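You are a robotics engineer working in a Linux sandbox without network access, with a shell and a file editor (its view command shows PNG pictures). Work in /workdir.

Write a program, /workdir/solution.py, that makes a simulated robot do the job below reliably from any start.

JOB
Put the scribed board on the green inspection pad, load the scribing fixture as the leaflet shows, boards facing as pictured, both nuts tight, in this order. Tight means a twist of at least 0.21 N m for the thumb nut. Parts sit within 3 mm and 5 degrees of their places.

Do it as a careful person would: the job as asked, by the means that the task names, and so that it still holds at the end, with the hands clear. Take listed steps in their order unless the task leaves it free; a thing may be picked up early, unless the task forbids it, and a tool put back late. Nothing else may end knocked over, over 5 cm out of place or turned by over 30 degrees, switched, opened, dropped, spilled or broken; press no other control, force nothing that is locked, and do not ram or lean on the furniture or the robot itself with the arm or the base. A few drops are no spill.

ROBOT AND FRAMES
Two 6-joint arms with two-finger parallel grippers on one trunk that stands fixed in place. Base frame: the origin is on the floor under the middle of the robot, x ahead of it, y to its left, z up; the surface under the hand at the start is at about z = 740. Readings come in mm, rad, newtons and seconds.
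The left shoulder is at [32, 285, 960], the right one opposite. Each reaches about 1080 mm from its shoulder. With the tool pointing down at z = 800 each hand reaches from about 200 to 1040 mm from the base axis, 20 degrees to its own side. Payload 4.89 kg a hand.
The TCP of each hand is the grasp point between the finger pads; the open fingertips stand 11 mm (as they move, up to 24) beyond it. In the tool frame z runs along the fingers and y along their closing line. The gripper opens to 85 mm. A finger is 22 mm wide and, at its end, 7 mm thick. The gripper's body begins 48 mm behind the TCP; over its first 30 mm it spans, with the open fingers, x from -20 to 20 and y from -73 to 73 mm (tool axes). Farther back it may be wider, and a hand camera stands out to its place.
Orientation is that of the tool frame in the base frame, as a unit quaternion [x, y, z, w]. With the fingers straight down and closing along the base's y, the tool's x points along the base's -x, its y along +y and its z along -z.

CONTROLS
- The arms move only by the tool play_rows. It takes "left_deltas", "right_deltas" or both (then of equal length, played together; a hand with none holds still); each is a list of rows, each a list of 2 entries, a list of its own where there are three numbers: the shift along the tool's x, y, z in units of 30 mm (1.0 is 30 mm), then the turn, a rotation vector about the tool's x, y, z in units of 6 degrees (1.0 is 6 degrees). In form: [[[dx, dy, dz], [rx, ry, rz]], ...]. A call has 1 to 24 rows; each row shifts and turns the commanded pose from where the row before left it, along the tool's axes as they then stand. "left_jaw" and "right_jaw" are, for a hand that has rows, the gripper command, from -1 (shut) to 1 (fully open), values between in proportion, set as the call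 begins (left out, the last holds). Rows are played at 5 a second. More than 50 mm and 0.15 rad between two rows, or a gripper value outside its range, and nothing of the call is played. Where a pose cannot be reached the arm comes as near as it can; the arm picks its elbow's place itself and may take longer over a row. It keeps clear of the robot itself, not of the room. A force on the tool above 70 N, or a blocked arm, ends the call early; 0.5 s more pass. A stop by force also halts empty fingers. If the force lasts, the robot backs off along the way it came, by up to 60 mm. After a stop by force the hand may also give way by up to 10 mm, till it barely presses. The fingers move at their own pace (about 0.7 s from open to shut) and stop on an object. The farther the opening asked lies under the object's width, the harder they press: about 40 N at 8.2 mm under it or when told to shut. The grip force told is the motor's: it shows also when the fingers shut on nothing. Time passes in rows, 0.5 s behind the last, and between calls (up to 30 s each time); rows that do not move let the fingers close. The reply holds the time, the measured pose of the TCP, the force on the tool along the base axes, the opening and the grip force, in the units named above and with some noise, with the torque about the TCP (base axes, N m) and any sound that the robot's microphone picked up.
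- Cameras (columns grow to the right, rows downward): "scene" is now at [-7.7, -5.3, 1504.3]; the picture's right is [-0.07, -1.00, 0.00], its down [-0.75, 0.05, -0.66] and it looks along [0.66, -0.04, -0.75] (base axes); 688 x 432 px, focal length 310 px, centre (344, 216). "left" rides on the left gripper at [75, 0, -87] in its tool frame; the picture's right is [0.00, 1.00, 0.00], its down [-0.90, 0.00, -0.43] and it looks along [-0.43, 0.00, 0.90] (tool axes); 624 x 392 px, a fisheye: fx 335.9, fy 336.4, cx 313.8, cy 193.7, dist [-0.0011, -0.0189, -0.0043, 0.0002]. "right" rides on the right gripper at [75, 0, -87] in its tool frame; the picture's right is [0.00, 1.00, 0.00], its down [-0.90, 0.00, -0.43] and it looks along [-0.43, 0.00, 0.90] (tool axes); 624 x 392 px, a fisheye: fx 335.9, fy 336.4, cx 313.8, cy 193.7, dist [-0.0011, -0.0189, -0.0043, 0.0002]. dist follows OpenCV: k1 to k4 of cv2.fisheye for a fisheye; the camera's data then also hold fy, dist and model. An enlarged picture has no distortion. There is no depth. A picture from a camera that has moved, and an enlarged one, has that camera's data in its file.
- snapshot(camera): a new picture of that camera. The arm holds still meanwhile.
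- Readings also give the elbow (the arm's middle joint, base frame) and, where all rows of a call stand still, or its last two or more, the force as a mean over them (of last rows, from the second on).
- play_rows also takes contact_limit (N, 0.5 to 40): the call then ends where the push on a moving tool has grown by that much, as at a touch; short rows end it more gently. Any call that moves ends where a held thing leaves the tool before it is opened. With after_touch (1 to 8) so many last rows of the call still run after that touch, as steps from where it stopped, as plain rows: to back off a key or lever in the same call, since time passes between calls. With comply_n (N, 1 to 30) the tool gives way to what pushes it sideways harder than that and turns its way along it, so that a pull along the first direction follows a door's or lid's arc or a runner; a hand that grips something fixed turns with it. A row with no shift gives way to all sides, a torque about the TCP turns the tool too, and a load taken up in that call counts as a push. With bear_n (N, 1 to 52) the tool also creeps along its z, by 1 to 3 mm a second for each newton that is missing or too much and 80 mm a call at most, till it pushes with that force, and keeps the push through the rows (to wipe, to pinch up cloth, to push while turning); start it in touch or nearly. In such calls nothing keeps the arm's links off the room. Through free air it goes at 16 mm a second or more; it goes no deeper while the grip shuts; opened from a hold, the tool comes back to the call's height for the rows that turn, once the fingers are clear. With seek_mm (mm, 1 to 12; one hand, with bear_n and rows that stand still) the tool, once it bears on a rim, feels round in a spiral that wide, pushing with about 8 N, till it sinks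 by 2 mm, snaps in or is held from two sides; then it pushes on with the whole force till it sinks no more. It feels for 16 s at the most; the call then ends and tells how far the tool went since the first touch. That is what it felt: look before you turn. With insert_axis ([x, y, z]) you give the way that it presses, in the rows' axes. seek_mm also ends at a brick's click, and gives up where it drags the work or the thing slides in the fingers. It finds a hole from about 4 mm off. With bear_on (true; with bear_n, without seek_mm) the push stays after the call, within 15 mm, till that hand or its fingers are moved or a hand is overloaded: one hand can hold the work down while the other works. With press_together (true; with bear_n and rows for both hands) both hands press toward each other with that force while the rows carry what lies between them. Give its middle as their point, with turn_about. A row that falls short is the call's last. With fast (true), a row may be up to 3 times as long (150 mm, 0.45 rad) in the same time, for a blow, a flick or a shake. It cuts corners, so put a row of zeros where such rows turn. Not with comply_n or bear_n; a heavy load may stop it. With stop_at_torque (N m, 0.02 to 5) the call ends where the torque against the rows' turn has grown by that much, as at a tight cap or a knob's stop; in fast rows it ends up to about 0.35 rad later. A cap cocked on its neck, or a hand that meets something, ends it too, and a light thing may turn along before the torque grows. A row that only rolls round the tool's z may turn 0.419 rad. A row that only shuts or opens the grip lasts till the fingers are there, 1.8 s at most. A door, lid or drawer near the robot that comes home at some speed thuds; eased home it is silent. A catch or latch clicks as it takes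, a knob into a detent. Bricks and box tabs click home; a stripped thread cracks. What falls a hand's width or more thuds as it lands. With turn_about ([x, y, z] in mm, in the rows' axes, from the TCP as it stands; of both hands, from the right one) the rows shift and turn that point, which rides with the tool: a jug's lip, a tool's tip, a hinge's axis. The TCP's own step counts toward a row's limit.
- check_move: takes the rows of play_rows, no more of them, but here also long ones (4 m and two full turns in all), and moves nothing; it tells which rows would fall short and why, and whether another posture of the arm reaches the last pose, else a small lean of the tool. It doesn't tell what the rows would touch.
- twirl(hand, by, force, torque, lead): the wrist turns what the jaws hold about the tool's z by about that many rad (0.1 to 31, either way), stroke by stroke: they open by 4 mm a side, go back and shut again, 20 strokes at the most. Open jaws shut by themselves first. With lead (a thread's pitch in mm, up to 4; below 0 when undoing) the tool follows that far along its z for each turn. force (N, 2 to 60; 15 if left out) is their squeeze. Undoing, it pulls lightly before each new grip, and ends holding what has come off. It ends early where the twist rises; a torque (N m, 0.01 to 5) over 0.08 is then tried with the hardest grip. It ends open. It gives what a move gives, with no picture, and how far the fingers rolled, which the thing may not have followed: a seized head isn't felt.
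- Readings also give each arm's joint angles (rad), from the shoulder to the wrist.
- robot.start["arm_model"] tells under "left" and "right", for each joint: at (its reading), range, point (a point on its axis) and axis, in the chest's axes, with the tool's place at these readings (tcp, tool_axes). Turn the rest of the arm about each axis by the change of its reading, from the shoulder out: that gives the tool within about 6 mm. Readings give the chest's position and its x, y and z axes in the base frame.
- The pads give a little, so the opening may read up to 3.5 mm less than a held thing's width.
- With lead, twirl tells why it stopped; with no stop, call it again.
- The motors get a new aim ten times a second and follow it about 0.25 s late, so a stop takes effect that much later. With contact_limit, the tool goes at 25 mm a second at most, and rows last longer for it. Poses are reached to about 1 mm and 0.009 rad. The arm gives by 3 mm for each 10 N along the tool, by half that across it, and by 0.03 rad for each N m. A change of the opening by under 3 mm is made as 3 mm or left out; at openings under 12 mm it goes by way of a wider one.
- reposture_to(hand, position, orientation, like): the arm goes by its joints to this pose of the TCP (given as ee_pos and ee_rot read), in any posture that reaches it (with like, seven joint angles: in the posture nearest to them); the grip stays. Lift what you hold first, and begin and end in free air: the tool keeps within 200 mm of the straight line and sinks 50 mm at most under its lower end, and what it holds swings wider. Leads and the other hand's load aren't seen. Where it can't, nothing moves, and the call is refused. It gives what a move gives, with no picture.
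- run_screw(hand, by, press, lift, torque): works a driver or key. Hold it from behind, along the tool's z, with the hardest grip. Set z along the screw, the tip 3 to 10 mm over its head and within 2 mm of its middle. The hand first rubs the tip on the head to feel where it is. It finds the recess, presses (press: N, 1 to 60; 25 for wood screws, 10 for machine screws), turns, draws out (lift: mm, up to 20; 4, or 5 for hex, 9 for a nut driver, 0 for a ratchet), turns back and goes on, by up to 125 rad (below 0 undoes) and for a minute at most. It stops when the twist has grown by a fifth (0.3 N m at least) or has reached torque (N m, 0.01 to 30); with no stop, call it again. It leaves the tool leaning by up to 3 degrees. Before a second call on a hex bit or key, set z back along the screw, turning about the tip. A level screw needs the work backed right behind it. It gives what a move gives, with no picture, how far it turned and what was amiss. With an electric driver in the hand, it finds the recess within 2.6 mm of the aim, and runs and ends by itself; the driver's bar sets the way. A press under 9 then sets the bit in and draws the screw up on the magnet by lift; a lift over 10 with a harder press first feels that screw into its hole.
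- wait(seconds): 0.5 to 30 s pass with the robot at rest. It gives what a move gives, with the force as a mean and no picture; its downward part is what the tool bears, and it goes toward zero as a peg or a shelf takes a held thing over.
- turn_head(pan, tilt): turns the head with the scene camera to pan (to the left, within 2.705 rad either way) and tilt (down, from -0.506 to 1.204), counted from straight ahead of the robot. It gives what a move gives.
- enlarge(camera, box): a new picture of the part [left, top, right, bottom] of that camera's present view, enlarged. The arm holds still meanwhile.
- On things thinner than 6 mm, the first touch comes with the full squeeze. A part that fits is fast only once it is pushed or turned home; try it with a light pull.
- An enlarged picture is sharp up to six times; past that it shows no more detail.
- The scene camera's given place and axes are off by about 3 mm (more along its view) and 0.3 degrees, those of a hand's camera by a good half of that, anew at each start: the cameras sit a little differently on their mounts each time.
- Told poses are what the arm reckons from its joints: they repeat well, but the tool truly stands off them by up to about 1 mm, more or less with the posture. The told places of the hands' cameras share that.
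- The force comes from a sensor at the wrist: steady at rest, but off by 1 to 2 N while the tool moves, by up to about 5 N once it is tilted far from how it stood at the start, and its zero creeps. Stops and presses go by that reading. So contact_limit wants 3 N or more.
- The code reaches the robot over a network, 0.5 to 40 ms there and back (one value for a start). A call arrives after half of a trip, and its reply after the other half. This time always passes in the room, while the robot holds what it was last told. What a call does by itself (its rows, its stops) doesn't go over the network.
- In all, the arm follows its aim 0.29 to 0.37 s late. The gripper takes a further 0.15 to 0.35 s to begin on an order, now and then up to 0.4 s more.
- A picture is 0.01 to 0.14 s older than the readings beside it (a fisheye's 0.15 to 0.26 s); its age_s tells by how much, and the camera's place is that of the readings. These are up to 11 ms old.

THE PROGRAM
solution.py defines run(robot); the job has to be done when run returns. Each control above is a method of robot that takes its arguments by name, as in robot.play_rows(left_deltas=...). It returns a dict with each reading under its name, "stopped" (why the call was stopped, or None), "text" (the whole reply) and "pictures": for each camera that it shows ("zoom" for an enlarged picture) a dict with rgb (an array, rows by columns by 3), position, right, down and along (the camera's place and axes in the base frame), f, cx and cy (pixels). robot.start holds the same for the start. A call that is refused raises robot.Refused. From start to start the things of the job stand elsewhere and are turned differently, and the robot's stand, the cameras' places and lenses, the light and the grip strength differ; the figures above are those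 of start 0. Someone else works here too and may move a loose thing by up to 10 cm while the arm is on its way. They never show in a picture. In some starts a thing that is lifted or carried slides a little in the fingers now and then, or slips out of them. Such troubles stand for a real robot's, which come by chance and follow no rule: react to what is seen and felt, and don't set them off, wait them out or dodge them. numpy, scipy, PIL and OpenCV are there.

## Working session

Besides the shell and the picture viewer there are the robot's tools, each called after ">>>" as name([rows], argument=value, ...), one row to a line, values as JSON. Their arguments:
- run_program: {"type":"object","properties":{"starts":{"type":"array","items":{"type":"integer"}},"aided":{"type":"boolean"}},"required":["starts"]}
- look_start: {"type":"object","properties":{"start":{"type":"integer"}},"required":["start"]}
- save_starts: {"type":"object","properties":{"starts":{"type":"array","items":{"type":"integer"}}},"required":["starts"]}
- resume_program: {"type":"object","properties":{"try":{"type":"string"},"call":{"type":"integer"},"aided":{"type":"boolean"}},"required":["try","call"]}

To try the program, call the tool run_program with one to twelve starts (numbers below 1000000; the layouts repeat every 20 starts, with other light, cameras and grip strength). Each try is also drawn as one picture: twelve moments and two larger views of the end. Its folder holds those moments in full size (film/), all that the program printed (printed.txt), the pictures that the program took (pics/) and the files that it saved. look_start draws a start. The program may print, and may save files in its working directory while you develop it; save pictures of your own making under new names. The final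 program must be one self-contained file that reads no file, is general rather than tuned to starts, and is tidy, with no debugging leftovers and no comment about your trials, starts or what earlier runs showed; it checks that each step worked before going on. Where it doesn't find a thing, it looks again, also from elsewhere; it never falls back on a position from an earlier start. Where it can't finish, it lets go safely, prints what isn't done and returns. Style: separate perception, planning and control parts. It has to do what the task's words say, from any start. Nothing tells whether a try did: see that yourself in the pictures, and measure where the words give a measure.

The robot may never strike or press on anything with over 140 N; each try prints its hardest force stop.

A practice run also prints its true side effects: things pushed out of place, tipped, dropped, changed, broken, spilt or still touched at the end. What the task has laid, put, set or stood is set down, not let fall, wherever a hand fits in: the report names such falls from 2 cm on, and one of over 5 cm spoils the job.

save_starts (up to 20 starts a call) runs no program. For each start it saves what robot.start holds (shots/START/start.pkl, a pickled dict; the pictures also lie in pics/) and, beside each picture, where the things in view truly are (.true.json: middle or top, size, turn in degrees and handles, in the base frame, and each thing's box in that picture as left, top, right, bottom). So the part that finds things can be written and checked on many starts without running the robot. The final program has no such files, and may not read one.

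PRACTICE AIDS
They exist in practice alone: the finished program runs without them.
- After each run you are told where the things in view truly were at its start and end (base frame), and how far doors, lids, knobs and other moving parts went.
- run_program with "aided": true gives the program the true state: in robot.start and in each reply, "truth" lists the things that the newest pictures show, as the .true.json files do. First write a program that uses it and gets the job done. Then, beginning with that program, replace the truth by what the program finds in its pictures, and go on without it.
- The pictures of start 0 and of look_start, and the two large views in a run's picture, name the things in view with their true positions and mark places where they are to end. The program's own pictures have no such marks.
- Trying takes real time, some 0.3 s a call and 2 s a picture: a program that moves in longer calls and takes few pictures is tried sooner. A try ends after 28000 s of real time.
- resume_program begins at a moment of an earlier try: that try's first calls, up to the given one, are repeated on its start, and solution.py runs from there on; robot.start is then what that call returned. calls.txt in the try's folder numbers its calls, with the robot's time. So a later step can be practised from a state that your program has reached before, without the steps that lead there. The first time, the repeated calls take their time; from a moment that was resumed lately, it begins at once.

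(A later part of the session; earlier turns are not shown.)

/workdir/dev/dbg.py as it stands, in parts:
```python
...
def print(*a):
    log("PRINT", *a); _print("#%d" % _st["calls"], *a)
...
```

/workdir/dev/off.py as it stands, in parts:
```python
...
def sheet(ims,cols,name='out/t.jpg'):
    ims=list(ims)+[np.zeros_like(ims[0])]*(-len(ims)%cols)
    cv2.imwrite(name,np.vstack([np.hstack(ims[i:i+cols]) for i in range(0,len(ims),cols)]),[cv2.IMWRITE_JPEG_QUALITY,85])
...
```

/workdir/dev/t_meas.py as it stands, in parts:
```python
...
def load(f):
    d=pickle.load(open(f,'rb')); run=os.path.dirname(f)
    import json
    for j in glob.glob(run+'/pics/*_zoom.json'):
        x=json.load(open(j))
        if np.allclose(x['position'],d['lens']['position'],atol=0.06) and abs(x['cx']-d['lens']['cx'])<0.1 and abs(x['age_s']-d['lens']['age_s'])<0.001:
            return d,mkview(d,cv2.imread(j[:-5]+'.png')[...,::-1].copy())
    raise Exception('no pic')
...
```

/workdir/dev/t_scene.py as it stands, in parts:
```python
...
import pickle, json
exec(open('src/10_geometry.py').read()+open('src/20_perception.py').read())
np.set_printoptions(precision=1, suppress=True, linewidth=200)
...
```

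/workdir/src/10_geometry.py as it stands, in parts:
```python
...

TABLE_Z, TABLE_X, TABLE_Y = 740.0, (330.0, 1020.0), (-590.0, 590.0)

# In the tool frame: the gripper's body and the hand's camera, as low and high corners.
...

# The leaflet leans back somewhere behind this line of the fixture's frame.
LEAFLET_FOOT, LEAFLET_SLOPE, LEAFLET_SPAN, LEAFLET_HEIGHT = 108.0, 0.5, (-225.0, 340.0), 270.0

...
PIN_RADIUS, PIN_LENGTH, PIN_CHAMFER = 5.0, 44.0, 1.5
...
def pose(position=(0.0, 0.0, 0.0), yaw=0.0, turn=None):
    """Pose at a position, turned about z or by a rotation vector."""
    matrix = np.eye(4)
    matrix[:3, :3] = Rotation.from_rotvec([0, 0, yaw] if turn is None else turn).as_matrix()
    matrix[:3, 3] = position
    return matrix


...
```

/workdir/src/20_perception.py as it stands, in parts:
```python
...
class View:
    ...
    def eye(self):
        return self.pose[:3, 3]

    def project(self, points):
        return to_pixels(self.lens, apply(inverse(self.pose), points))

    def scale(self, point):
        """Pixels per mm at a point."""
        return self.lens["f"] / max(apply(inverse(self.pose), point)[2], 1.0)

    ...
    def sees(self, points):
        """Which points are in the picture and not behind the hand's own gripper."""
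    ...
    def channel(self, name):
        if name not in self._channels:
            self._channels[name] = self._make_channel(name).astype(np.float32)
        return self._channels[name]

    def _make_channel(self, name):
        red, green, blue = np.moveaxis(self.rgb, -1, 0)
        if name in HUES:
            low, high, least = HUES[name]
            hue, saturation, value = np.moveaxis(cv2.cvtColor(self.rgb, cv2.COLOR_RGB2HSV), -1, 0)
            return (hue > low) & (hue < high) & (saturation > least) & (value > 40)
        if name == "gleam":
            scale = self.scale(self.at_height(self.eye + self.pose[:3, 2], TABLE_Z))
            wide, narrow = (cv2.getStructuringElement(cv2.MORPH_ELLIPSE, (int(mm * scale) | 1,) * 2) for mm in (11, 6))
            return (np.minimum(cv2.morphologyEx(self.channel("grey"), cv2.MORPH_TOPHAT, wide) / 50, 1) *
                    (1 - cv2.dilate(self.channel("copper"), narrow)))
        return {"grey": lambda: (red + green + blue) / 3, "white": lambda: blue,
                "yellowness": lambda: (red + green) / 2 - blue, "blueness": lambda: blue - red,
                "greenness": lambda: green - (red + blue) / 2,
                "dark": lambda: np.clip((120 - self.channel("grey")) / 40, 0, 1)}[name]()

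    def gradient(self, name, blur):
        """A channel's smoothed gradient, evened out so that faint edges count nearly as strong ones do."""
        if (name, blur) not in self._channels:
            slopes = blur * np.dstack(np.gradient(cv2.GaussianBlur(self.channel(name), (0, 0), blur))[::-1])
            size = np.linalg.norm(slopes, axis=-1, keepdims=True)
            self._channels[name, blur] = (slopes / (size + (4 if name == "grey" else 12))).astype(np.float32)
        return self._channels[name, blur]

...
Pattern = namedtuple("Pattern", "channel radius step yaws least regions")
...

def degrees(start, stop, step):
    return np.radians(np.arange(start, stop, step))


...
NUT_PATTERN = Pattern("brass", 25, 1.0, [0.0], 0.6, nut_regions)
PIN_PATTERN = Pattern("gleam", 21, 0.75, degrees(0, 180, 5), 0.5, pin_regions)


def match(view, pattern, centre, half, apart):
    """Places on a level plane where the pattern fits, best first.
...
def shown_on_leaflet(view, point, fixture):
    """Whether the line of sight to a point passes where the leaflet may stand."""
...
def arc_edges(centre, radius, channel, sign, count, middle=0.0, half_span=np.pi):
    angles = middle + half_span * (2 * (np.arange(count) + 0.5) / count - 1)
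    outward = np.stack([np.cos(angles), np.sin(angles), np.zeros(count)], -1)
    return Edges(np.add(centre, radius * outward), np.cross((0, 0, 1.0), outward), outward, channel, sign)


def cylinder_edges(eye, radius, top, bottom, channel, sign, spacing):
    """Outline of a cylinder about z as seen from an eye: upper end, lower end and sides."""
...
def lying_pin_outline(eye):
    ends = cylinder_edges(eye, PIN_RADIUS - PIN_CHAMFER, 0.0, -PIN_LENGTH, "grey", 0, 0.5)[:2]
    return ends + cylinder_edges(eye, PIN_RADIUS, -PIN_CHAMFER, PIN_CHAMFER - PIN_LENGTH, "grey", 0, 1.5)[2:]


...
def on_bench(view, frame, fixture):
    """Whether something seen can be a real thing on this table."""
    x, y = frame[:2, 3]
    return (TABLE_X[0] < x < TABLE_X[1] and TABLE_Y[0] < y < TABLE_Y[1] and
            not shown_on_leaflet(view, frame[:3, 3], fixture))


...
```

```bash
cd /workdir && sed -n 270,500p src/50_task.py
```

```text
            raise Trouble(f"the {kind.name} is not held as it should be")
        hand.load = hand.load._replace(pose=inverse(hand.pose) @ part)
        return part

    def lower(self, goal, slack):
        """Bring the load down to its goal; returns whether it got there, but for some slack in height."""
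        hand = self.hand
        lead_in = LEAD_IN[hand.load.kind.name]
        above = raised(plan_placing(hand.load, goal, hand.arm, self.fixture), lead_in + 8)
        if distance(hand.pose, above) > 10 or np.linalg.norm(turn_between(hand.pose, above)) > 0.2:
            self.travel(above)
        else:
            hand.move([above], 5.0)
        self.check_load()
        target = plan_placing(hand.load, goal, hand.arm, self.fixture)
        if not can_place(hand.load, target, self.bench.relief(), hand.arm):
            raise Trouble(f"the {hand.load.kind.name} has to be gripped anew")
        hand.settle(raised(target, lead_in))
        hand.feel(raised(target, -1.5), limit=5.0, step=1.0)
        hand.rest()
        for options in ({"comply_n": 2}, {"comply_n": 2}, {"seek_mm": 4}):
            if hand.pose[2, 3] - target[2, 3] < slack or not hand.holds_load() or lean_of(target) > 0.2:
                break
            hand.press(6, **options)
        return self.check_load()[2, 3] - goal[2, 3] < slack + 0.5

    def place(self, goal, slack):
        if not any(self.lower(goal, slack) for _ in range(3)):
            raise Trouble(f"the {self.hand.load.kind.name} does not go into its place")

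    def let_go(self):
        """Open and draw back, noting where the load was last."""
        hand = self.hand
        if hand.load:
            self.bench.seen[hand.load.kind.name].insert(0, hand.pose @ hand.load.pose)
        hand.jaws(min(max(hand.opening, hand.load.width if hand.load else 0) + 11, 85))
        hand.load = None
        hand.move([raised(hand.aim, 30)], 8.0)

    def set_aside(self):
        """Put the load down on a bare stretch of the table."""
        hand = self.hand
        target = plan_setting_down(hand.load, hand.pose, self.bench.relief(), hand.arm, self.fixture)
        self.travel(raised(target, 22))
        hand.settle(raised(target, 15))
        hand.feel(raised(target, -12), step=1.5)
        self.let_go()

    def recover(self):
        """Get the hand empty and clear after a mishap."""
        hand = self.hand
        hand.rest()
        hand.aim = hand.pose
        if hand.holds_load():
            self.set_aside()
        else:
            self.let_go()

    def persist(self, action, is_done=lambda: False):
        """Try a step till it works."""
        self.tried = []
        for attempt in range(ATTEMPTS):
            try:
                if attempt:
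                    self.recover()
                return (attempt and is_done()) or action()
            except Trouble as trouble:
                print(f"Trying again: {trouble}")
                last = trouble
        raise Impasse(last)

    def fetch(self, kind, goal, slack=1.5):
        def once():
            self.take(kind, goal)
            self.place(goal, slack)
            self.let_go()
            if not self.confirm(kind, goal):
                raise Trouble(f"the {kind.name} does not rest in its place")
        self.persist(once, lambda: self.confirm(kind, goal))

    # ---- Nuts

    def nut_height(self, seat):
        """How high a nut on a stud stands over its seat, or None if the stud has none."""
        hand = self.hand
        if hand.opening < 2 * NUT_RADIUS + 10:
            hand.jaws(2 * NUT_RADIUS + 13)
        self.stand_over(seat)
        view = hand.view(box_points(NUT, raised(seat, 6), 12))
        found = [measure(view, NUT, raised(seat, height), guided=True) for height in (0, 5, 10)]
        heights = [nut[2, 3] - seat[2, 3] for nut in found if nut is not None and distance(nut, seat) < 3]
        return np.median(heights) if heights else None

    def turn_nut(self, seat, angle, twist):
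        """Centre the fingers on the nut of a stud and turn it; returns whether the twist was reached."""
        hand, height = self.hand, self.nut_height(seat)
        if height is None:
            self.bench.seen[NUT.name].insert(0, seat)
            raise Trouble("the thumb nut is not on its stud")
        tips = raised(seat, height - NUT_HEIGHT + 3.5)[:3, 3]
        target = hand_pose(tips + (0, 0, tip_reach(2 * NUT_RADIUS)), hand_yaw(hand.pose))
        hand.settle(raised(target, max(hand.pose[2, 3] - target[2, 3], 0)))
        hand.feel(target, step=3.0)
        stopped = hand.twirl(by=angle, force=15, torque=twist, lead=THREAD_PITCH * np.sign(angle))
        return "torque asked" in (stopped or "")

    def tighten(self, seat):
        """Run the nut on a stud down till it is tight on its seat; one that binds is backed off first."""
        for twist in TWISTS:
            if self.turn_nut(seat, 15, twist):
                self.let_go()
                if self.confirm(NUT, seat):
                    return
                self.turn_nut(seat, -2 * np.pi, 2 * twist)
        raise Trouble("the thumb nut does not come tight")

    def fit_nut(self, seat):
        def once():
            if self.nut_height(seat) is None:
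                start = raised(seat, STUD_TOP - MASK_SEAT - 6.5)
                self.take(NUT, start)
                self.place(start, 4.0)
                self.hand.load = None
                self.hand.twirl(by=9, force=15, torque=TWISTS[0], lead=THREAD_PITCH)
            self.tighten(seat)
        self.persist(once)


class Job:
    """The steps of the job: boards with the left hand, all else with the right."""

    def __init__(self, robot):
        hands = Hand(robot, "left"), Hand(robot, "right")
        self.bench = Bench(robot, hands)
        self.left, self.right = (Worker(hand, self.bench) for hand in hands)
        self.loaded = []
        self.steps = [("measuring the fixture", self.prepare),
                      ("clearing loose nuts away", self.clear_nuts),
                      ("the scribed board on the pad", self.unload),
                      ("six boards in the nests", self.load_boards),
                      ("two pins in the bushes", self.insert_pins),
                      ("the mask on the pins", self.lay_mask),
                      ("both nuts tight", self.fit_nuts),
                      ("a last look at the scribed board", self.unload)]

    def prepare(self):
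        self.left.persist(lambda: self.bench.survey((BOARD, SCRIBED, MASK, NUT, HOLDER, PAD)))
        for worker in (self.left, self.right):
            worker.persist(worker.calibrate)

    def clear_nuts(self):
        worker = self.right
        pad = worker.persist(lambda: worker.find(PAD))

        def clear_one():
            for nut in worker.look(NUT, apply(worker.fixture, (-20, 0, -NEST_HEIGHT)), 170):
                if in_the_way(nut, worker.fixture, pad):
                    worker.pick(NUT, nut, nut)
                    worker.set_aside()
                    return True
            return False

        for _ in range(ATTEMPTS):
            if not worker.persist(clear_one):
                return
        raise Impasse("a thumb nut stays in the way")

    def unload(self):
        worker = self.left
        for _ in range(3):
            goal = raised(worker.persist(lambda: worker.find(PAD)), BOARD_THICKNESS)
            if worker.persist(lambda: worker.confirm(SCRIBED, goal)):
                return
            worker.fetch(SCRIBED, goal, slack=7.0)
        raise Impasse("the scribed board does not stay on the pad")

    def worker_for(self, kind):
        return self.left if kind is BOARD else self.right

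    def load(self, kind, seats):
        """Bring parts to their seats in the fixture, then check all that has been loaded so far."""
        missing, checker = [(kind, pose(seat)) for seat in seats], self.worker_for(kind)
        self.loaded += missing
        for _ in range(3):
            for part, seat in missing:
                worker = self.worker_for(part)
                worker.fetch(part, worker.fixture @ seat)
            missing = [(part, seat) for part, seat in self.loaded[::-1]
                       if not checker.persist(lambda: checker.confirm(part, checker.fixture @ seat))]
            if not missing:
                return
        raise Impasse(f"a {missing[0][0].name} does not stay in its place")

    def load_boards(self):
        self.load(BOARD, [(*nest, BOARD_THICKNESS) for nest in NESTS])

    def insert_pins(self):
        self.load(PIN, [(*bush, BASE_TOP + PIN_LENGTH) for bush in BUSHES])

    def lay_mask(self):
        self.right.fetch(MASK, self.right.fixture @ pose((0, 0, MASK_SEAT)))

    def fit_nuts(self):
        """Fit both nuts, and go over the first again once the second has drawn the mask down."""
        for stud in STUDS + STUDS[:1]:
            self.right.fit_nut(self.right.fixture @ pose((*stud, MASK_SEAT + NUT_HEIGHT)))

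    def run(self):
        while self.steps:
            self.steps[0][1]()
            self.steps.pop(0)

    def stand_clear(self):
        for worker in (self.left, self.right):
            if worker.hand.load:
                worker.recover()
        self.bench.park()


def run(robot):
    job = Job(robot)
    try:
        job.run()
    except (Impasse, Trouble, robot.Refused) as reason:
        print(f"Stopped: {reason}. Not done: {'; '.join(name for name, _ in job.steps)}.")
    try:
        job.stand_clear()
    except (Trouble, robot.Refused) as reason:
        print(f"The hands are not parked: {reason}")
```

View /workdir/start0/pics/000_scene.png

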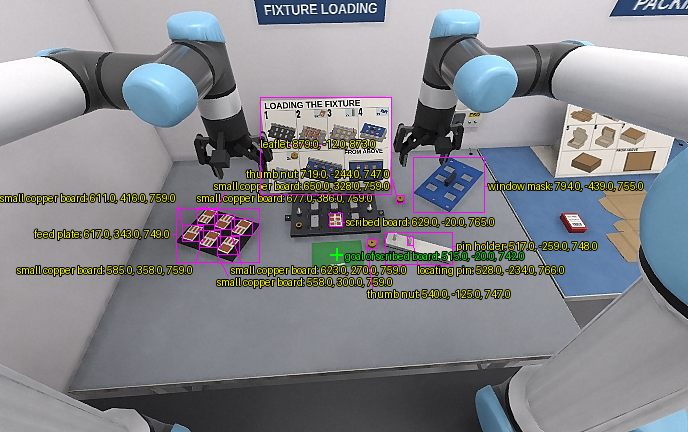

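```bash
cd /workdir && cat dev/t_meas.py; cat dev/t_stray.py; cat dev/show.py; cat dev/tile.py; ls runs/021_start7 | tail -40; sed -n 350,385p src/20_perception.py
```

```text
exec(open('/workdir/dev/off.py').read())
def load(f):
    d=pickle.load(open(f,'rb')); run=os.path.dirname(f)
    import json
    for j in glob.glob(run+'/pics/*_zoom.json'):
        x=json.load(open(j))
        if np.allclose(x['position'],d['lens']['position'],atol=0.06) and abs(x['cx']-d['lens']['cx'])<0.1 and abs(x['age_s']-d['lens']['age_s'])<0.001:
            return d,mkview(d,cv2.imread(j[:-5]+'.png')[...,::-1].copy())
    raise Exception('no pic')
if __name__=='__main__':
  for f in sys.argv[2:]:
    d,v=load(f); kind=[k for k in KINDS if k.name==d['kind']][0]; t=time.time()
    e=d['frames'][0]; r=fit_pin([v],e,eval(sys.argv[1])); print(f,P(e),P(r.pose),r.support,time.time()-t)
exec(open('/workdir/dev/off.py').read())
ims=[]
for f in sorted(glob.glob('runs/*/s[0-9]*_%s.pkl'%sys.argv[1])):
    d=pickle.load(open(f,'rb')); kind=KN[sys.argv[1]]; V=[mkview(v) for v in d['views']]; c=d['truth']
    print(f[5:],c)
    for views,centre,half in ((V[:2],d['guess'],120),(V[2:],c,15)):
        t=time.time(); fits=recognise(views,kind,centre,half,d['fixture'])
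        print('   %.1fs'%(time.time()-t),['%.2f d%.1f t%.0f'%(x.support,np.linalg.norm(middle_of(kind,x.pose)-c),np.degrees(tilt_of(x.pose))) for x in fits], (middle_of(kind,fits[0].pose)-c) if fits else '')
        ims.append(draw(views[0],kind,[x.pose for x in fits]))
sheet(ims,4)
import sys,re
run,a,b=sys.argv[1],int(sys.argv[2]),int(sys.argv[3]); w=int(sys.argv[4]) if len(sys.argv)>4 else 220
for l in open('/workdir/runs/%s/log.txt'%run):
    m=re.match(r'#(\d+) \d+s (.*)',l)
    if not m or not a<=int(m[1])<=b or 'checkpoint' in l: continue
    t=m[2]
    if t.startswith('recognise'):
        fits=[f for f in re.findall(r"'(.*?)'",t) if float(f.split()[-1])>0.3]
        if not fits and 'holder' in t: continue
        t=t.split("['")[0].split('[]')[0]+'; '.join(fits)
    if t.startswith('standing []'): continue
    t=re.sub(r'(\d\.\d)\d',r'\1',t) if not t.startswith(('recognise','standing','measure')) else re.sub(r'(\d\d\.\d)\d',r'\1',t)
    print('#'+m[1],t[:w])
import sys, cv2, numpy as np
# usage: tile.py out cols size files...
out=sys.argv[1]; cols=int(sys.argv[2]); sz=int(sys.argv[3]); ims=[]
for f in sys.argv[4:]:
    im=cv2.imread(f); k=sz/im.shape[1]; im=cv2.resize(im,None,fx=k,fy=k,interpolation=cv2.INTER_AREA if k<1 else cv2.INTER_CUBIC)
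    cv2.putText(im,f.split('/')[-1][:-4],(5,16),0,0.5,(0,255,255),1); ims.append(im)
H=max(i.shape[0] for i in ims); W=max(i.shape[1] for i in ims)
ims=[cv2.copyMakeBorder(i,0,H-i.shape[0],0,W-i.shape[1],0) for i in ims]
while len(ims)%cols: ims.append(ims[0]*0)
cv2.imwrite(out,np.vstack([np.hstack(ims[i:i+cols]) for i in range(0,len(ims),cols)]))
state058.pkl
state067.pkl
state084.pkl
state090.pkl
state123.pkl
state131.pkl
state157.pkl
state176.pkl
state182.pkl
state209.pkl
state239.pkl
state265.pkl
state284.pkl
state290.pkl
state309.pkl
state315.pkl
state347.pkl
state365.pkl
state371.pkl
state385.pkl
state391.pkl
state413.pkl
state419.pkl
state437.pkl
state443.pkl
state486.pkl
state505.pkl
state510.pkl
state524.pkl
state530.pkl
state544.pkl
state550.pkl
state569.pkl
state577.pkl
state591.pkl
state597.pkl
state614.pkl
state620.pkl
state637.pkl
state643.pkl
    normals = (view.project(apply(frame, points + 0.05 * along)) - pixels)[:, ::-1] * (1, -1)
    normals /= np.linalg.norm(normals, axis=1, keepdims=True) + 1e-12
    normals *= np.sign(np.sum(normals * (view.project(apply(frame, points + 0.05 * outward)) - pixels), 1))[:, None]
    return seen, points, pixels, normals, names, signs


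def find_edge_points(view, frame, outline, reach):
    """Search the picture across each visible outline point for its edge.

    Returns which points are visible and, for those, the points, the pixels found,
    the normals in the picture, the edges' signs and which of them have an edge.
    """
    seen, points, pixels, normals, names, signs = outline_in_view(view, frame, outline)
    tangents = normals[:, ::-1] * (1, -1)
    span = int(np.ceil(reach * view.scale(frame[:3, 3]))) + 2
    steps = np.arange(-span - 1, span + 2)
    profiles = np.zeros((len(points), len(steps)))
    for name in set(names):
        rows = names == name
        for aside in (-2, 0, 2):
            middle = pixels[rows] + aside * tangents[rows]
            profiles[rows] += sample(view.channel(name), middle[:, None] + steps[:, None] * normals[rows, None]) / 3
    slopes = profiles[:, :-2] - profiles[:, 2:]
    slopes = np.where(signs[:, None] == 0, abs(slopes), slopes * signs[:, None])
    peaks = (slopes[:, 1:-1] >= slopes[:, :-2]) & (slopes[:, 1:-1] >= slopes[:, 2:])
    merit = peaks * slopes[:, 1:-1] * np.exp(-(steps[2:-2] / span) ** 2)
    best, rows = merit.argmax(1) + 1, np.arange(len(points))
    before, peak, after = slopes[rows, best - 1], slopes[rows, best], slopes[rows, best + 1]
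    offsets = steps[best + 1] + np.clip(0.5 * (before - after) / (before - 2 * peak + after - 1e-9), -1, 1)
    found = (merit.max(1, initial=0) > 0) & (peak > np.where(signs == 0, 3.0, 6.0))
    return seen, points, pixels + offsets[:, None] * normals, normals, signs, found


def fit_outline(views, outline, start, freedom, reaches):
    """Move a pose till its outline lies on the edges in the pictures.
```

```bash
cd /workdir && cat dev/off.py; ls runs/021_*/d*_pin.jpg | wc -l; for r in 7 13 17 10; do echo $r; ls runs/021_start$r/d*r0_pin.jpg | xargs -n1 basename | tr '\n' ' '; echo; done; ls runs/*/s[0-9]*_*.pkl
```

```text
import sys,os,pickle,glob,time,numpy as np,cv2
os.chdir('/workdir')
exec(''.join(open(f).read() for f in sorted(glob.glob('src/*.py'))))
from scipy.spatial.transform import Rotation
np.set_printoptions(precision=2, suppress=True, linewidth=220)
def P(f): return "[%.1f %.1f %.1f|t%.0f y%.0f]"%(*f[:3,3],np.degrees(tilt_of(f)),np.degrees(yaw_of(f)))
def mkview(d,rgb=None):
    lens=dict(d['lens']); 
    if rgb is not None: lens['rgb']=rgb
    v=View(lens,d['gains'],tool=d['tool'],opening=d['opening']); v.pose=d['pose']; return v
def draw(view,kind,frames,size=420,crop=None):
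    im=np.clip(view.rgb,0,255).astype(np.uint8)[...,::-1].copy()
    for n,frame in enumerate(frames):
        for e in outline_of(kind,frame)(apply(inverse(frame),view.eye)):
            if len(e.points):
                for u,v in view.project(apply(frame,e.points)):
                    if abs(u)<2000 and abs(v)<2000: cv2.circle(im,(int(u*16),int(v*16)),14,(0,255,0) if n==0 else (0,0,255),-1,cv2.LINE_AA,4)
    return cv2.resize(im,(size,size),interpolation=cv2.INTER_AREA)
def sheet(ims,cols,name='out/t.jpg'):
    ims=list(ims)+[np.zeros_like(ims[0])]*(-len(ims)%cols)
    cv2.imwrite(name,np.vstack([np.hstack(ims[i:i+cols]) for i in range(0,len(ims),cols)]),[cv2.IMWRITE_JPEG_QUALITY,85])
KN={'pin':PIN,'nut':NUT,'board':BOARD,'mask':MASK}
584
7
d491_r0_pin.jpg d516_r0_pin.jpg d520_r0_pin.jpg d536_r0_pin.jpg d540_r0_pin.jpg d556_r0_pin.jpg d560_r0_pin.jpg d581_r0_pin.jpg d585_r0_pin.jpg d603_r0_pin.jpg d607_r0_pin.jpg d626_r0_pin.jpg d630_r0_pin.jpg d649_r0_pin.jpg d653_r0_pin.jpg 
13
d400_r0_pin.jpg d426_r0_pin.jpg d454_r0_pin.jpg d458_r0_pin.jpg d474_r0_pin.jpg d478_r0_pin.jpg d502_r0_pin.jpg d506_r0_pin.jpg d516_r0_pin.jpg d520_r0_pin.jpg d524_r0_pin.jpg d528_r0_pin.jpg d532_r0_pin.jpg d536_r0_pin.jpg d540_r0_pin.jpg d544_r0_pin.jpg d548_r0_pin.jpg d552_r0_pin.jpg d556_r0_pin.jpg d560_r0_pin.jpg d564_r0_pin.jpg d568_r0_pin.jpg d572_r0_pin.jpg d576_r0_pin.jpg d580_r0_pin.jpg d584_r0_pin.jpg d588_r0_pin.jpg d604_r0_pin.jpg d608_r0_pin.jpg d629_r0_pin.jpg d633_r0_pin.jpg d653_r0_pin.jpg d657_r0_pin.jpg d673_r0_pin.jpg d677_r0_pin.jpg d693_r0_pin.jpg d697_r0_pin.jpg d713_r0_pin.jpg d717_r0_pin.jpg 
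17
d343_r0_pin.jpg d368_r0_pin.jpg d372_r0_pin.jpg d388_r0_pin.jpg d416_r0_pin.jpg d420_r0_pin.jpg d436_r0_pin.jpg d440_r0_pin.jpg d456_r0_pin.jpg d460_r0_pin.jpg d476_r0_pin.jpg d480_r0_pin.jpg d501_r0_pin.jpg d505_r0_pin.jpg d521_r0_pin.jpg d525_r0_pin.jpg d546_r0_pin.jpg d550_r0_pin.jpg d554_r0_pin.jpg d564_r0_pin.jpg d568_r0_pin.jpg d572_r0_pin.jpg d576_r0_pin.jpg d580_r0_pin.jpg d584_r0_pin.jpg d588_r0_pin.jpg d592_r0_pin.jpg d596_r0_pin.jpg d600_r0_pin.jpg d604_r0_pin.jpg d608_r0_pin.jpg d612_r0_pin.jpg d616_r0_pin.jpg d620_r0_pin.jpg d643_r0_pin.jpg d647_r0_pin.jpg d664_r0_pin.jpg d668_r0_pin.jpg 
10
d1003_r0_pin.jpg d1007_r0_pin.jpg d1011_r0_pin.jpg d1015_r0_pin.jpg d1019_r0_pin.jpg d1035_r0_pin.jpg d1039_r0_pin.jpg d1043_r0_pin.jpg d1053_r0_pin.jpg d1057_r0_pin.jpg d1061_r0_pin.jpg d1065_r0_pin.jpg d1069_r0_pin.jpg d1073_r0_pin.jpg d1077_r0_pin.jpg d1081_r0_pin.jpg d1085_r0_pin.jpg d1089_r0_pin.jpg d1093_r0_pin.jpg d1097_r0_pin.jpg d1101_r0_pin.jpg d1105_r0_pin.jpg d1109_r0_pin.jpg d1113_r0_pin.jpg d1117_r0_pin.jpg d1121_r0_pin.jpg d1125_r0_pin.jpg d1129_r0_pin.jpg d1133_r0_pin.jpg d1156_r0_pin.jpg d1160_r0_pin.jpg d1164_r0_pin.jpg d1174_r0_pin.jpg d1178_r0_pin.jpg d1182_r0_pin.jpg d1186_r0_pin.jpg d1190_r0_pin.jpg d1194_r0_pin.jpg d1198_r0_pin.jpg d1202_r0_pin.jpg d1206_r0_pin.jpg d1210_r0_pin.jpg d1214_r0_pin.jpg d1218_r0_pin.jpg d1222_r0_pin.jpg d1226_r0_pin.jpg d1230_r0_pin.jpg d1234_r0_pin.jpg d1238_r0_pin.jpg d1242_r0_pin.jpg d1246_r0_pin.jpg d1250_r0_pin.jpg d1254_r0_pin.jpg d1258_r0_pin.jpg d431_r0_pin.jpg d455_r0_pin.jpg d488_r0_pin.jpg d492_r0_pin.jpg d496_r0_pin.jpg d506_r0_pin.jpg d510_r0_pin.jpg d514_r0_pin.jpg d518_r0_pin.jpg d522_r0_pin.jpg d526_r0_pin.jpg d530_r0_pin.jpg d534_r0_pin.jpg d538_r0_pin.jpg d542_r0_pin.jpg d546_r0_pin.jpg d550_r0_pin.jpg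 d554_r0_pin.jpg d558_r0_pin.jpg d562_r0_pin.jpg d566_r0_pin.jpg d570_r0_pin.jpg d574_r0_pin.jpg d578_r0_pin.jpg d582_r0_pin.jpg d603_r0_pin.jpg d607_r0_pin.jpg d611_r0_pin.jpg d631_r0_pin.jpg d635_r0_pin.jpg d645_r0_pin.jpg d649_r0_pin.jpg d653_r0_pin.jpg d657_r0_pin.jpg d661_r0_pin.jpg d665_r0_pin.jpg d669_r0_pin.jpg d673_r0_pin.jpg d677_r0_pin.jpg d681_r0_pin.jpg d685_r0_pin.jpg d689_r0_pin.jpg d693_r0_pin.jpg d697_r0_pin.jpg d701_r0_pin.jpg d705_r0_pin.jpg d709_r0_pin.jpg d713_r0_pin.jpg d717_r0_pin.jpg d721_r0_pin.jpg d725_r0_pin.jpg d748_r0_pin.jpg d752_r0_pin.jpg d756_r0_pin.jpg d766_r0_pin.jpg d770_r0_pin.jpg d774_r0_pin.jpg d778_r0_pin.jpg d782_r0_pin.jpg d786_r0_pin.jpg d790_r0_pin.jpg d794_r0_pin.jpg d798_r0_pin.jpg d802_r0_pin.jpg d806_r0_pin.jpg d810_r0_pin.jpg d814_r0_pin.jpg d818_r0_pin.jpg d822_r0_pin.jpg d826_r0_pin.jpg d830_r0_pin.jpg d834_r0_pin.jpg d838_r0_pin.jpg d842_r0_pin.jpg d846_r0_pin.jpg d850_r0_pin.jpg d875_r0_pin.jpg d879_r0_pin.jpg d883_r0_pin.jpg d887_r0_pin.jpg d891_r0_pin.jpg d913_r0_pin.jpg d917_r0_pin.jpg d921_r0_pin.jpg d931_r0_pin.jpg d935_r0_pin.jpg d939_r0_pin.jpg d943_r0_pin.jpg d947_r0_pin.jpg d951_r0_pin.jpg d955_r0_pin.jpg d959_r0_pin.jpg d963_r0_pin.jpg d967_r0_pin.jpg d971_r0_pin.jpg d975_r0_pin.jpg d979_r0_pin.jpg d983_r0_pin.jpg d987_r0_pin.jpg d991_r0_pin.jpg d995_r0_pin.jpg d999_r0_pin.jpg 
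runs/017_start14/s335_pin.pkl
runs/017_start14/s361_pin.pkl
runs/017_start14/s390_nut.pkl
runs/017_start14/s416_nut.pkl
runs/018_start5/s349_pin.pkl
runs/018_start5/s375_pin.pkl
runs/018_start5/s402_nut.pkl
runs/018_start5/s429_nut.pkl
runs/018_start5/s455_mask.pkl
runs/019_start16/s126_board.pkl
runs/019_start16/s151_board.pkl
runs/019_start16/s179_board.pkl
runs/019_start16/s205_board.pkl
runs/019_start16/s232_board.pkl
runs/019_start16/s257_board.pkl
```

```bash
cd /workdir && python3 dev/show.py 021_start17 350 420 200 | head -40
```

```text
#350 feel False [-0.2  0.0  0.1] [ 0.2 -0.8  0.6]
#354 measure pin [630.3 -216.4 805.0|-0.0 0.0 75.0] rel [0.06 -0.24 -0.28|-0.0 0.0 0.0] [0.78] tool [0.09 -0.52 -12.5|-0.1 0.1 0.0] open 9.9
#356 DROPPED [645.3 -46.4 844.7|-0.2 0.2 39.4]
#356 PRINT Trying again: forced drop of locating pin
#362 measure pin None rel None [0.08, 0.08, 0.11, 0.0, 0.0, 0.0, 0.07, 0.07, 0.0] tool None open 24.3
#368 recognise pin [645. -47.] 120.0 [670.9 -135.0 742.6|-0.1 88.8 79.1] 0.91
#368 recognise holder [645. -47.] 120.0 [619.5 -166.9 756.0|-0.0 0.0 102.0] 0.51; [751.4 -0.48 756.1|0.0 -0.0 90.4] 0.37; [693.9 -35.4 755.9|-0.0 0.0 -0.0] 0.37; [693.4 30.9 755.9|-0.0 0.0 0.1] 0.33
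#368 standing ['[630.0 -216.3 787.8|-0.0 0.0 0.0] 0.07', '[621.0 -172.8 788.1|-0.0 0.1 -0.0] 0.78', '[645.8 -46.2 844.5|0.1 -0.0 39.4] 0.29', '[621.1 -173.2 788.1|0.0 0.1 0.0] 0.79'] [0.0, 0.0, 0.07, 0.78,
#368 recognise holder [ 636. -243.] 30 [635.8 -243.6 756.0|0.0 0.0 102.0] 1.00
#372 recognise pin [ 667. -157.] 18 [668.5 -130.2 740.4|-0.0 90.6 78.0] 0.95
#372 standing ['[621.1 -172.5 787.3|-0.1 -0.1 -0.0] 0.88', '[621.1 -172.5 787.2|-0.1 -0.1 0.0] 0.91'] [0.0, 0.0, 0.0, 0.88, 0.91]
#372 grasp locating pin [668.5 -130.2 745.0|-0.0 90.6 78.0] -> [668.2 -140.8 767.3|5.6 45.5 80.1] dz 22.3 [10.0, 16.0, 0.0] ov -0.0 cpu 0.7
#376 measure pin None rel None [0.73, 0.86, 0.73, 0.39, 0.39, 0.31, 0.72, 0.89, 0.73, 0.7, 0.74, 0.7, 0.39, 0.39, 0.3, 0.7, 0.74, 0.7, 0.73, 0.89, 0.73, 0.39, 0.38, 0.33, 0.72, 0.72, 0.72] tool None open 1
#376 PRINT Trying again: the locating pin is no longer where it was
#382 measure pin None rel None [0.08, 0.1, 0.08, 0.0, 0.1, 0.0, 0.0, 0.05, 0.0] tool None open 27.3
#388 recognise pin [ 621. -173.] 120.0 [721.2 -114.3 745.7|0.1 137.1 20.1] 0.75; [665.7 -134.0 743.9|-3.1 118.2 60.5] 0.72
#388 recognise holder [ 621. -173.] 120.0 [635.6 -243.7 755.9|-0.0 0.0 102.0] 1.00
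#388 standing ['[650.7 -314.1 787.9|-0.0 -0.0 -0.0] 0.14', '[630.0 -217.3 787.9|-0.0 -0.0 -0.0] 0.06', '[620.9 -173.2 788.0|-0.1 0.1 0.0] 0.79', '[621.2 -173.1 787.5|-0.0 0.1 -0.0] 0.76'] [0.0, 0.14, 0.06,
#388 recognise holder [ 636. -244.] 30 [635.6 -243.7 755.9|-0.0 0.0 102.0] 1.00
#388 grasp locating pin [620.9 -173.2 788.0|0.0 0.0 0.0] -> [620.9 -173.2 792.1|0.0 0.0 0.0] dz 4.1 [10.0, 22.0, 0.0] ov -0.0 cpu 0.4
#392 measure pin [620.3 -172.3 787.8|-0.0 0.0 0.0] rel [-0.61 0.90 -0.13|-0.0 0.0 0.0] [0.87] tool [-1.01 0.63 -36.2|0.1 0.1 0.2] open 21.9
#395 feel False [-0.2  0.3 -0.4] [ 0.6 -1.1  0.2]
#399 measure pin [620.6 -172.5 805.5|0.0 0.0 0.2] rel [0.07 -0.18 -0.41|0.0 0.0 -0.0] [0.86] tool [0.33 -0.61 -4.23|0.1 0.1 -0.0] open 9.6
#401 measure pin [661.8 142.7 821.3|-0.1 -0.0 0.2] rel [0.01 -0.01 -0.05|-0.0 0.1 -0.0] [0.68, 0.7, 0.67, 0.62, 0.62, 0.65, 0.8] tool [0.35 -0.62 -4.28|0.1 0.2 -0.0] open 9.6
#404 feel False [0.1 0.0 1.2] [-0.9 -1.3  4.3]
#406 measure pin [663.5 142.1 797.7|-0.1 0.0 0.2] rel [0.09 -0.00 0.55|-0.0 0.0 0.0] [0.86] tool [0.44 -0.63 -3.73|0.1 0.2 0.0] open 9.6
#410 measure pin [663.4 142.4 797.7|-0.1 -0.0 0.1] rel [0.09 0.31 0.28|0.0 0.0 -0.0] [0.78] tool [0.21 -0.24 -31.4|0.2 0.2 -0.1] open 20.7
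#416 recognise pin [ 721. -114.] 120.0 [665.1 -133.5 749.9|-0.2 72.5 80.4] 0.65
#416 recognise holder [ 721. -114.] 120.0 [634.1 -233.5 755.9|0.0 0.0 102.0] 0.74
#416 standing ['[628.6 -207.4 788.1|0.0 0.0 0.0] 0.13', '[619.3 -162.7 787.7|-0.1 -0.1 -0.0] 0.13'] [0.0, 0.0, 0.13, 0.13]
#416 recognise holder [ 634. -234.] 30 [636.1 -243.3 755.9|0.0 0.0 102.1] 0.90
#420 recognise pin [ 662. -154.] 18 [664.4 -131.8 749.2|1.1 70.4 87.8] 0.72
#420 standing ['[621.0 -172.8 787.9|0.0 0.1 0.0] 0.06'] [0.0, 0.0, 0.0, 0.06]
#420 grasp locating pin [664.4 -131.8 749.2|1.1 70.4 87.8] -> [666.2 -142.8 769.1|5.8 25.2 90.1] dz 19.8 [10.0, 16.0, 0.0] ov -0.0 cpu 1.2
```

```bash
cd /workdir && mkdir -p out && cat > dev/t_look.py <<'EOF'
import sys
sys.argv=['x']+sys.argv[1:]
files=sys.argv[1:]
sys.argv=['x']
__name__='m'
exec(open('/workdir/dev/t_meas.py').read())
ims=[]
for f in files:
    d,v=load(f)
    im=np.clip(v.rgb,0,255).astype(np.uint8)[...,::-1].copy()
    s=min(im.shape[:2]); y0=(im.shape[0]-s)//2; x0=(im.shape[1]-s)//2
    im=cv2.resize(im[y0:y0+s,x0:x0+s],(400,400),interpolation=cv2.INTER_AREA)
    cv2.putText(im,f.split('start')[-1][:-4],(5,16),0,0.5,(0,255,255),1); ims.append(im)
sheet(ims,4)
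EOF
python3 dev/t_look.py runs/021_start17/d372_r{0,1}_pin.pkl runs/021_start17/d376_m_pin.pkl runs/021_start17/d420_r0_pin.pkl runs/021_start7/d520_r{0,1}_pin.pkl runs/021_start7/d524_m_pin.pkl runs/021_start13/d426_r0_pin.pkl runs/021_start13/d458_r{0,1}_pin.pkl runs/021_start10/d455_r{0,1}_pin.pkl
```

```text
(no output)
```

View /workdir/out/t.jpg

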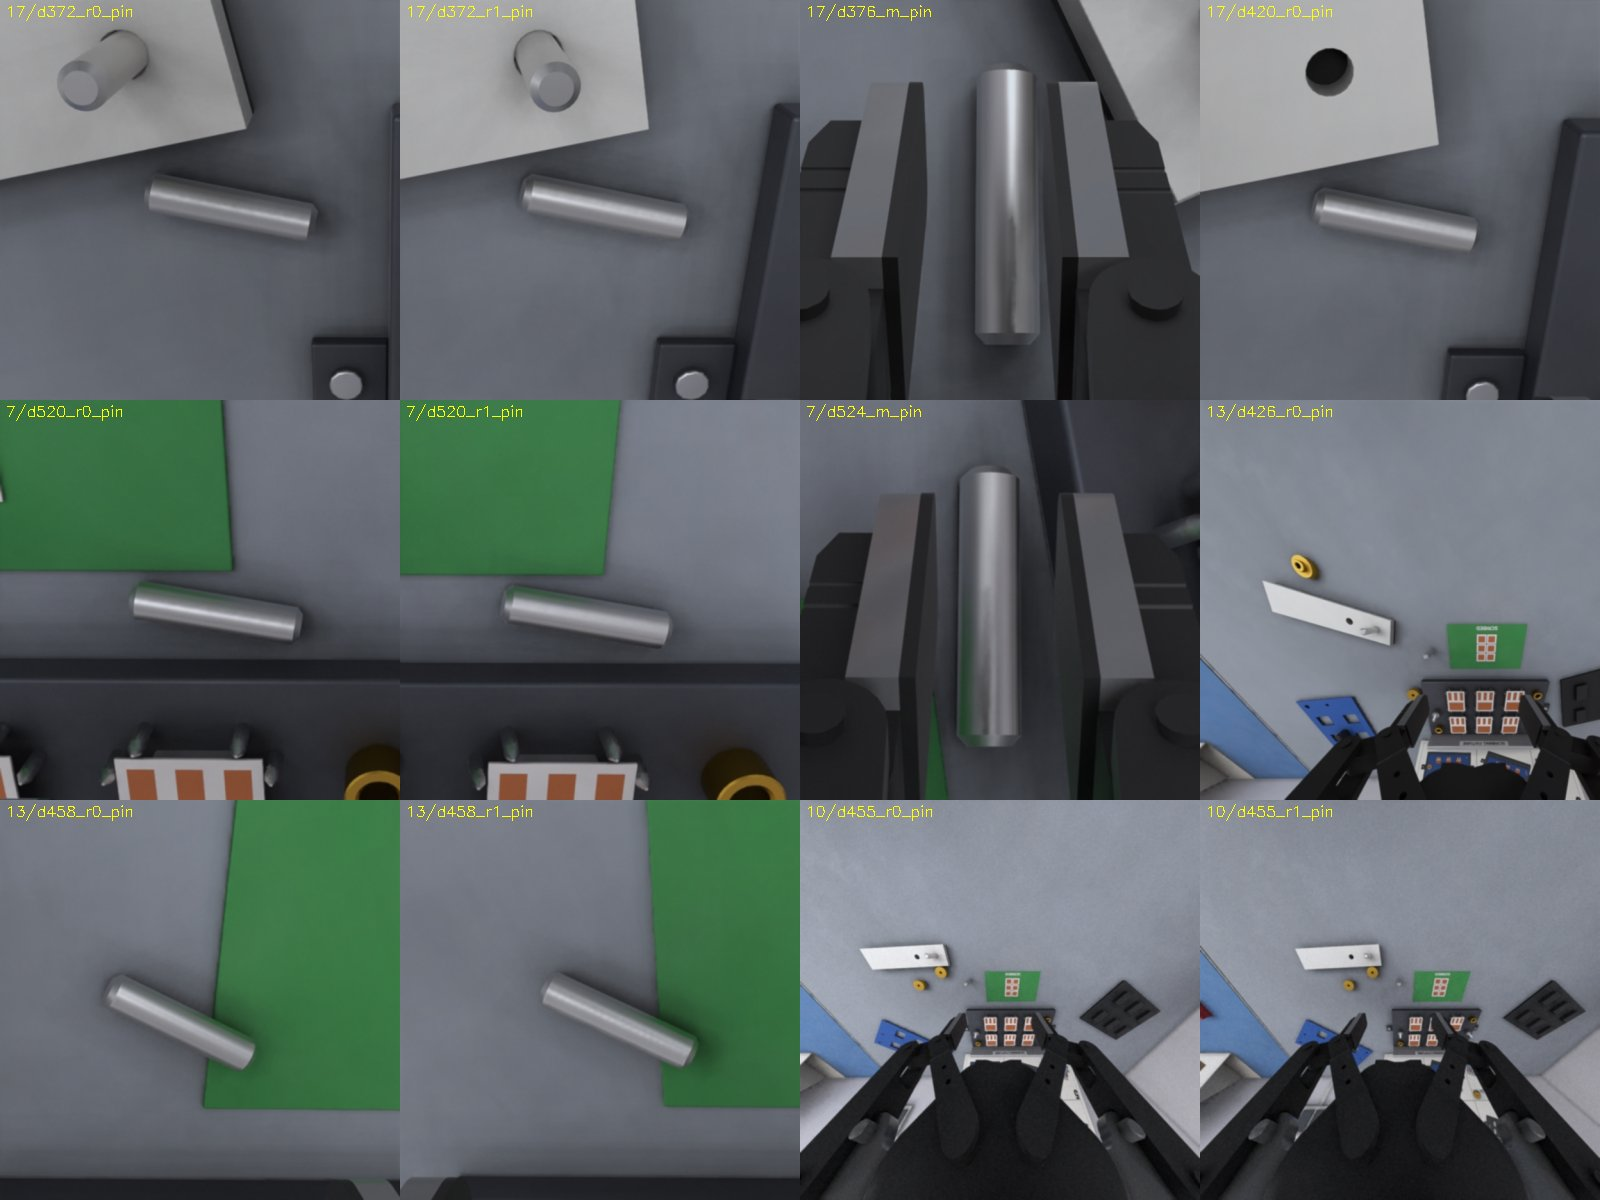

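```bash
cd /workdir && cp -r src src_bak_1 && python3 - <<'EOF'
import re
def sub(f,a,b,n=1):
    s=open(f).read(); assert s.count(a)>=1,(f,a); open(f,'w').write(s.replace(a,b) if n==0 else s.replace(a,b,n))
g,p='src/10_geometry.py','src/20_perception.py'
sub(g,'''TABLE_Z, TABLE_X, TABLE_Y = 740.0, (330.0, 1020.0), (-590.0, 590.0)
''','''# The table's height, and the field in which things are sought.
TABLE_Z, FIELD_X, FIELD_Y = 740.0, (330.0, 1020.0), (-590.0, 590.0)
''')
sub(g,'''# The leaflet leans back somewhere behind this line of the fixture's frame.
''','''# From the fixture: the table's edges, and the walls behind and to the left of it.
TABLE_X, TABLE_Y, WALL_X, WALL_Y = (-465.0, 330.0), (-575.0, 610.0), 335.0, 640.0

# The leaflet leans back somewhere behind this line of the fixture's frame.
''')
sub(p,'''    x, y = frame[:2, 3]
    return (TABLE_X[0] < x < TABLE_X[1] and TABLE_Y[0] < y < TABLE_Y[1] and
            not shown_on_leaflet(view, frame[:3, 3], fixture))''','''    x, y = frame[:2, 3] - fixture[:2, 3]
    return (TABLE_X[0] + 25 < x < TABLE_X[1] - 25 and TABLE_Y[0] + 25 < y < TABLE_Y[1] - 25 and
            not shown_on_leaflet(view, frame[:3, 3], fixture))''')
sub(p,'''    ends = cylinder_edges(eye, PIN_RADIUS - PIN_CHAMFER, 0.0, -PIN_LENGTH, "grey", 0, 0.5)[:2]
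    return ends + cylinder_edges(eye, PIN_RADIUS, -PIN_CHAMFER, PIN_CHAMFER - PIN_LENGTH, "grey", 0, 1.5)[2:]
''','''    """The flanks, and the near side of the rims at both ends."""
    ends = -PIN_CHAMFER, PIN_CHAMFER - PIN_LENGTH
    rims = [arc_edges((0, 0, end), PIN_RADIUS, "grey", 0, 16, np.arctan2(eye[1], eye[0]), 1.0) for end in ends]
    return ([rim._replace(outward=rim.outward + (0, 0, 5)) for rim in rims] +
            cylinder_edges(eye, PIN_RADIUS, *ends, "grey", 0, 1.5)[2:])
''')
sub(p,'''        if name == "gleam":''','''        if name == "edge":
            return np.linalg.norm(self.gradient("grey", 0.8), axis=-1)
        if name == "gleam":''')
sub(p,'''def degrees(start, stop, step):''','''def head_regions(x, y):
    radius = np.hypot(x, y)
    return (radius > 3.2) & (radius < 5.4), radius < 2.2


def degrees(start, stop, step):''')
sub(p,'''0.5, pin_regions)
''','''0.5, pin_regions)
HEAD_PATTERN = Pattern("edge", 6, 0.5, [0.0], 0.3, head_regions)
''')
EOF
cat > dev/t_head.py <<'EOF'
import sys
__name__='m'
exec(open('/workdir/dev/t_meas.py').read())
T=np.array([543,-86,784.])
ims=[];n=0
for f in sorted(glob.glob('runs/021_start10/d*_r0_pin.pkl'),key=lambda f:int(f.split('/d')[1].split('_')[0])):
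    d=pickle.load(open(f,'rb'))
    if d['call']<450 or np.hypot(*(d['tool'][:2,3]-T[:2]))>170: continue
    V=[load(f)[1],load(f.replace('r0','r1'))[1]]
    if not all(v.sees(T) for v in V): continue
    c=(V[0].tool[:3,3]+V[1].tool[:3,3])/2; c[2]=784
    out=[]
    for v in V:
        m=match(v,HEAD_PATTERN._replace(least=0.05),c,(160,160),8)
        k=[i for i,x in enumerate(m) if np.linalg.norm(x.pose[:3,3]-T)<5]
        out.append((k[:1],[round(float(m[i].score),2) for i in k[:1]],round(float(m[0].score),2),round(v.scale(T),1)))
        u=v.project(T).astype(int); r=int(20*v.scale(T))
        if n<8 and min(u)>r:
            for im in (np.clip(v.rgb,0,255).astype(np.uint8)[...,::-1],cv2.cvtColor(np.uint8(v.channel('edge')*255),cv2.COLOR_GRAY2BGR)):
                ims.append(cv2.resize(im[u[1]-r:u[1]+r,u[0]-r:u[0]+r],(200,200),interpolation=cv2.INTER_CUBIC))
    n+=1
    print(d['call'],c,V[0].rgb.shape,out)
    if n>=8: break
sheet(ims,8)
EOF
python3 dev/t_head.py
```

```text
455 [554.2 -45.8 784. ] (624, 624, 3) [([], [], 0.36, np.float64(0.7)), ([324], [0.12], 0.36, np.float64(0.7))]
488 [ 514.5  -165.95  784.  ] (624, 624, 3) [([22], [0.37], 0.65, np.float64(1.8)), ([31], [0.29], 0.72, np.float64(1.8))]
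492 [ 496.25 -182.85  784.  ] (624, 624, 3) [([242], [0.11], 0.52, np.float64(1.4)), ([50], [0.25], 0.56, np.float64(1.4))]
518 [579.75 -40.15 784.  ] (624, 624, 3) [([43], [0.38], 0.46, np.float64(1.9)), ([37], [0.37], 0.49, np.float64(1.9))]
530 [419.55 -40.1  784.  ] (624, 624, 3) [([120], [0.21], 0.59, np.float64(1.4)), ([176], [0.14], 0.61, np.float64(1.4))]
538 [ 578.8 -199.8  784. ] (624, 624, 3) [([7], [0.41], 0.59, np.float64(1.9)), ([26], [0.34], 0.6, np.float64(1.9))]
661 [580.45 -39.95 784.  ] (624, 624, 3) [([49], [0.38], 0.47, np.float64(1.9)), ([18], [0.42], 0.49, np.float64(1.9))]
673 [ 580.15 -199.65  784.  ] (624, 624, 3) [([5], [0.43], 0.58, np.float64(1.9)), ([28], [0.33], 0.61, np.float64(1.9))]
```

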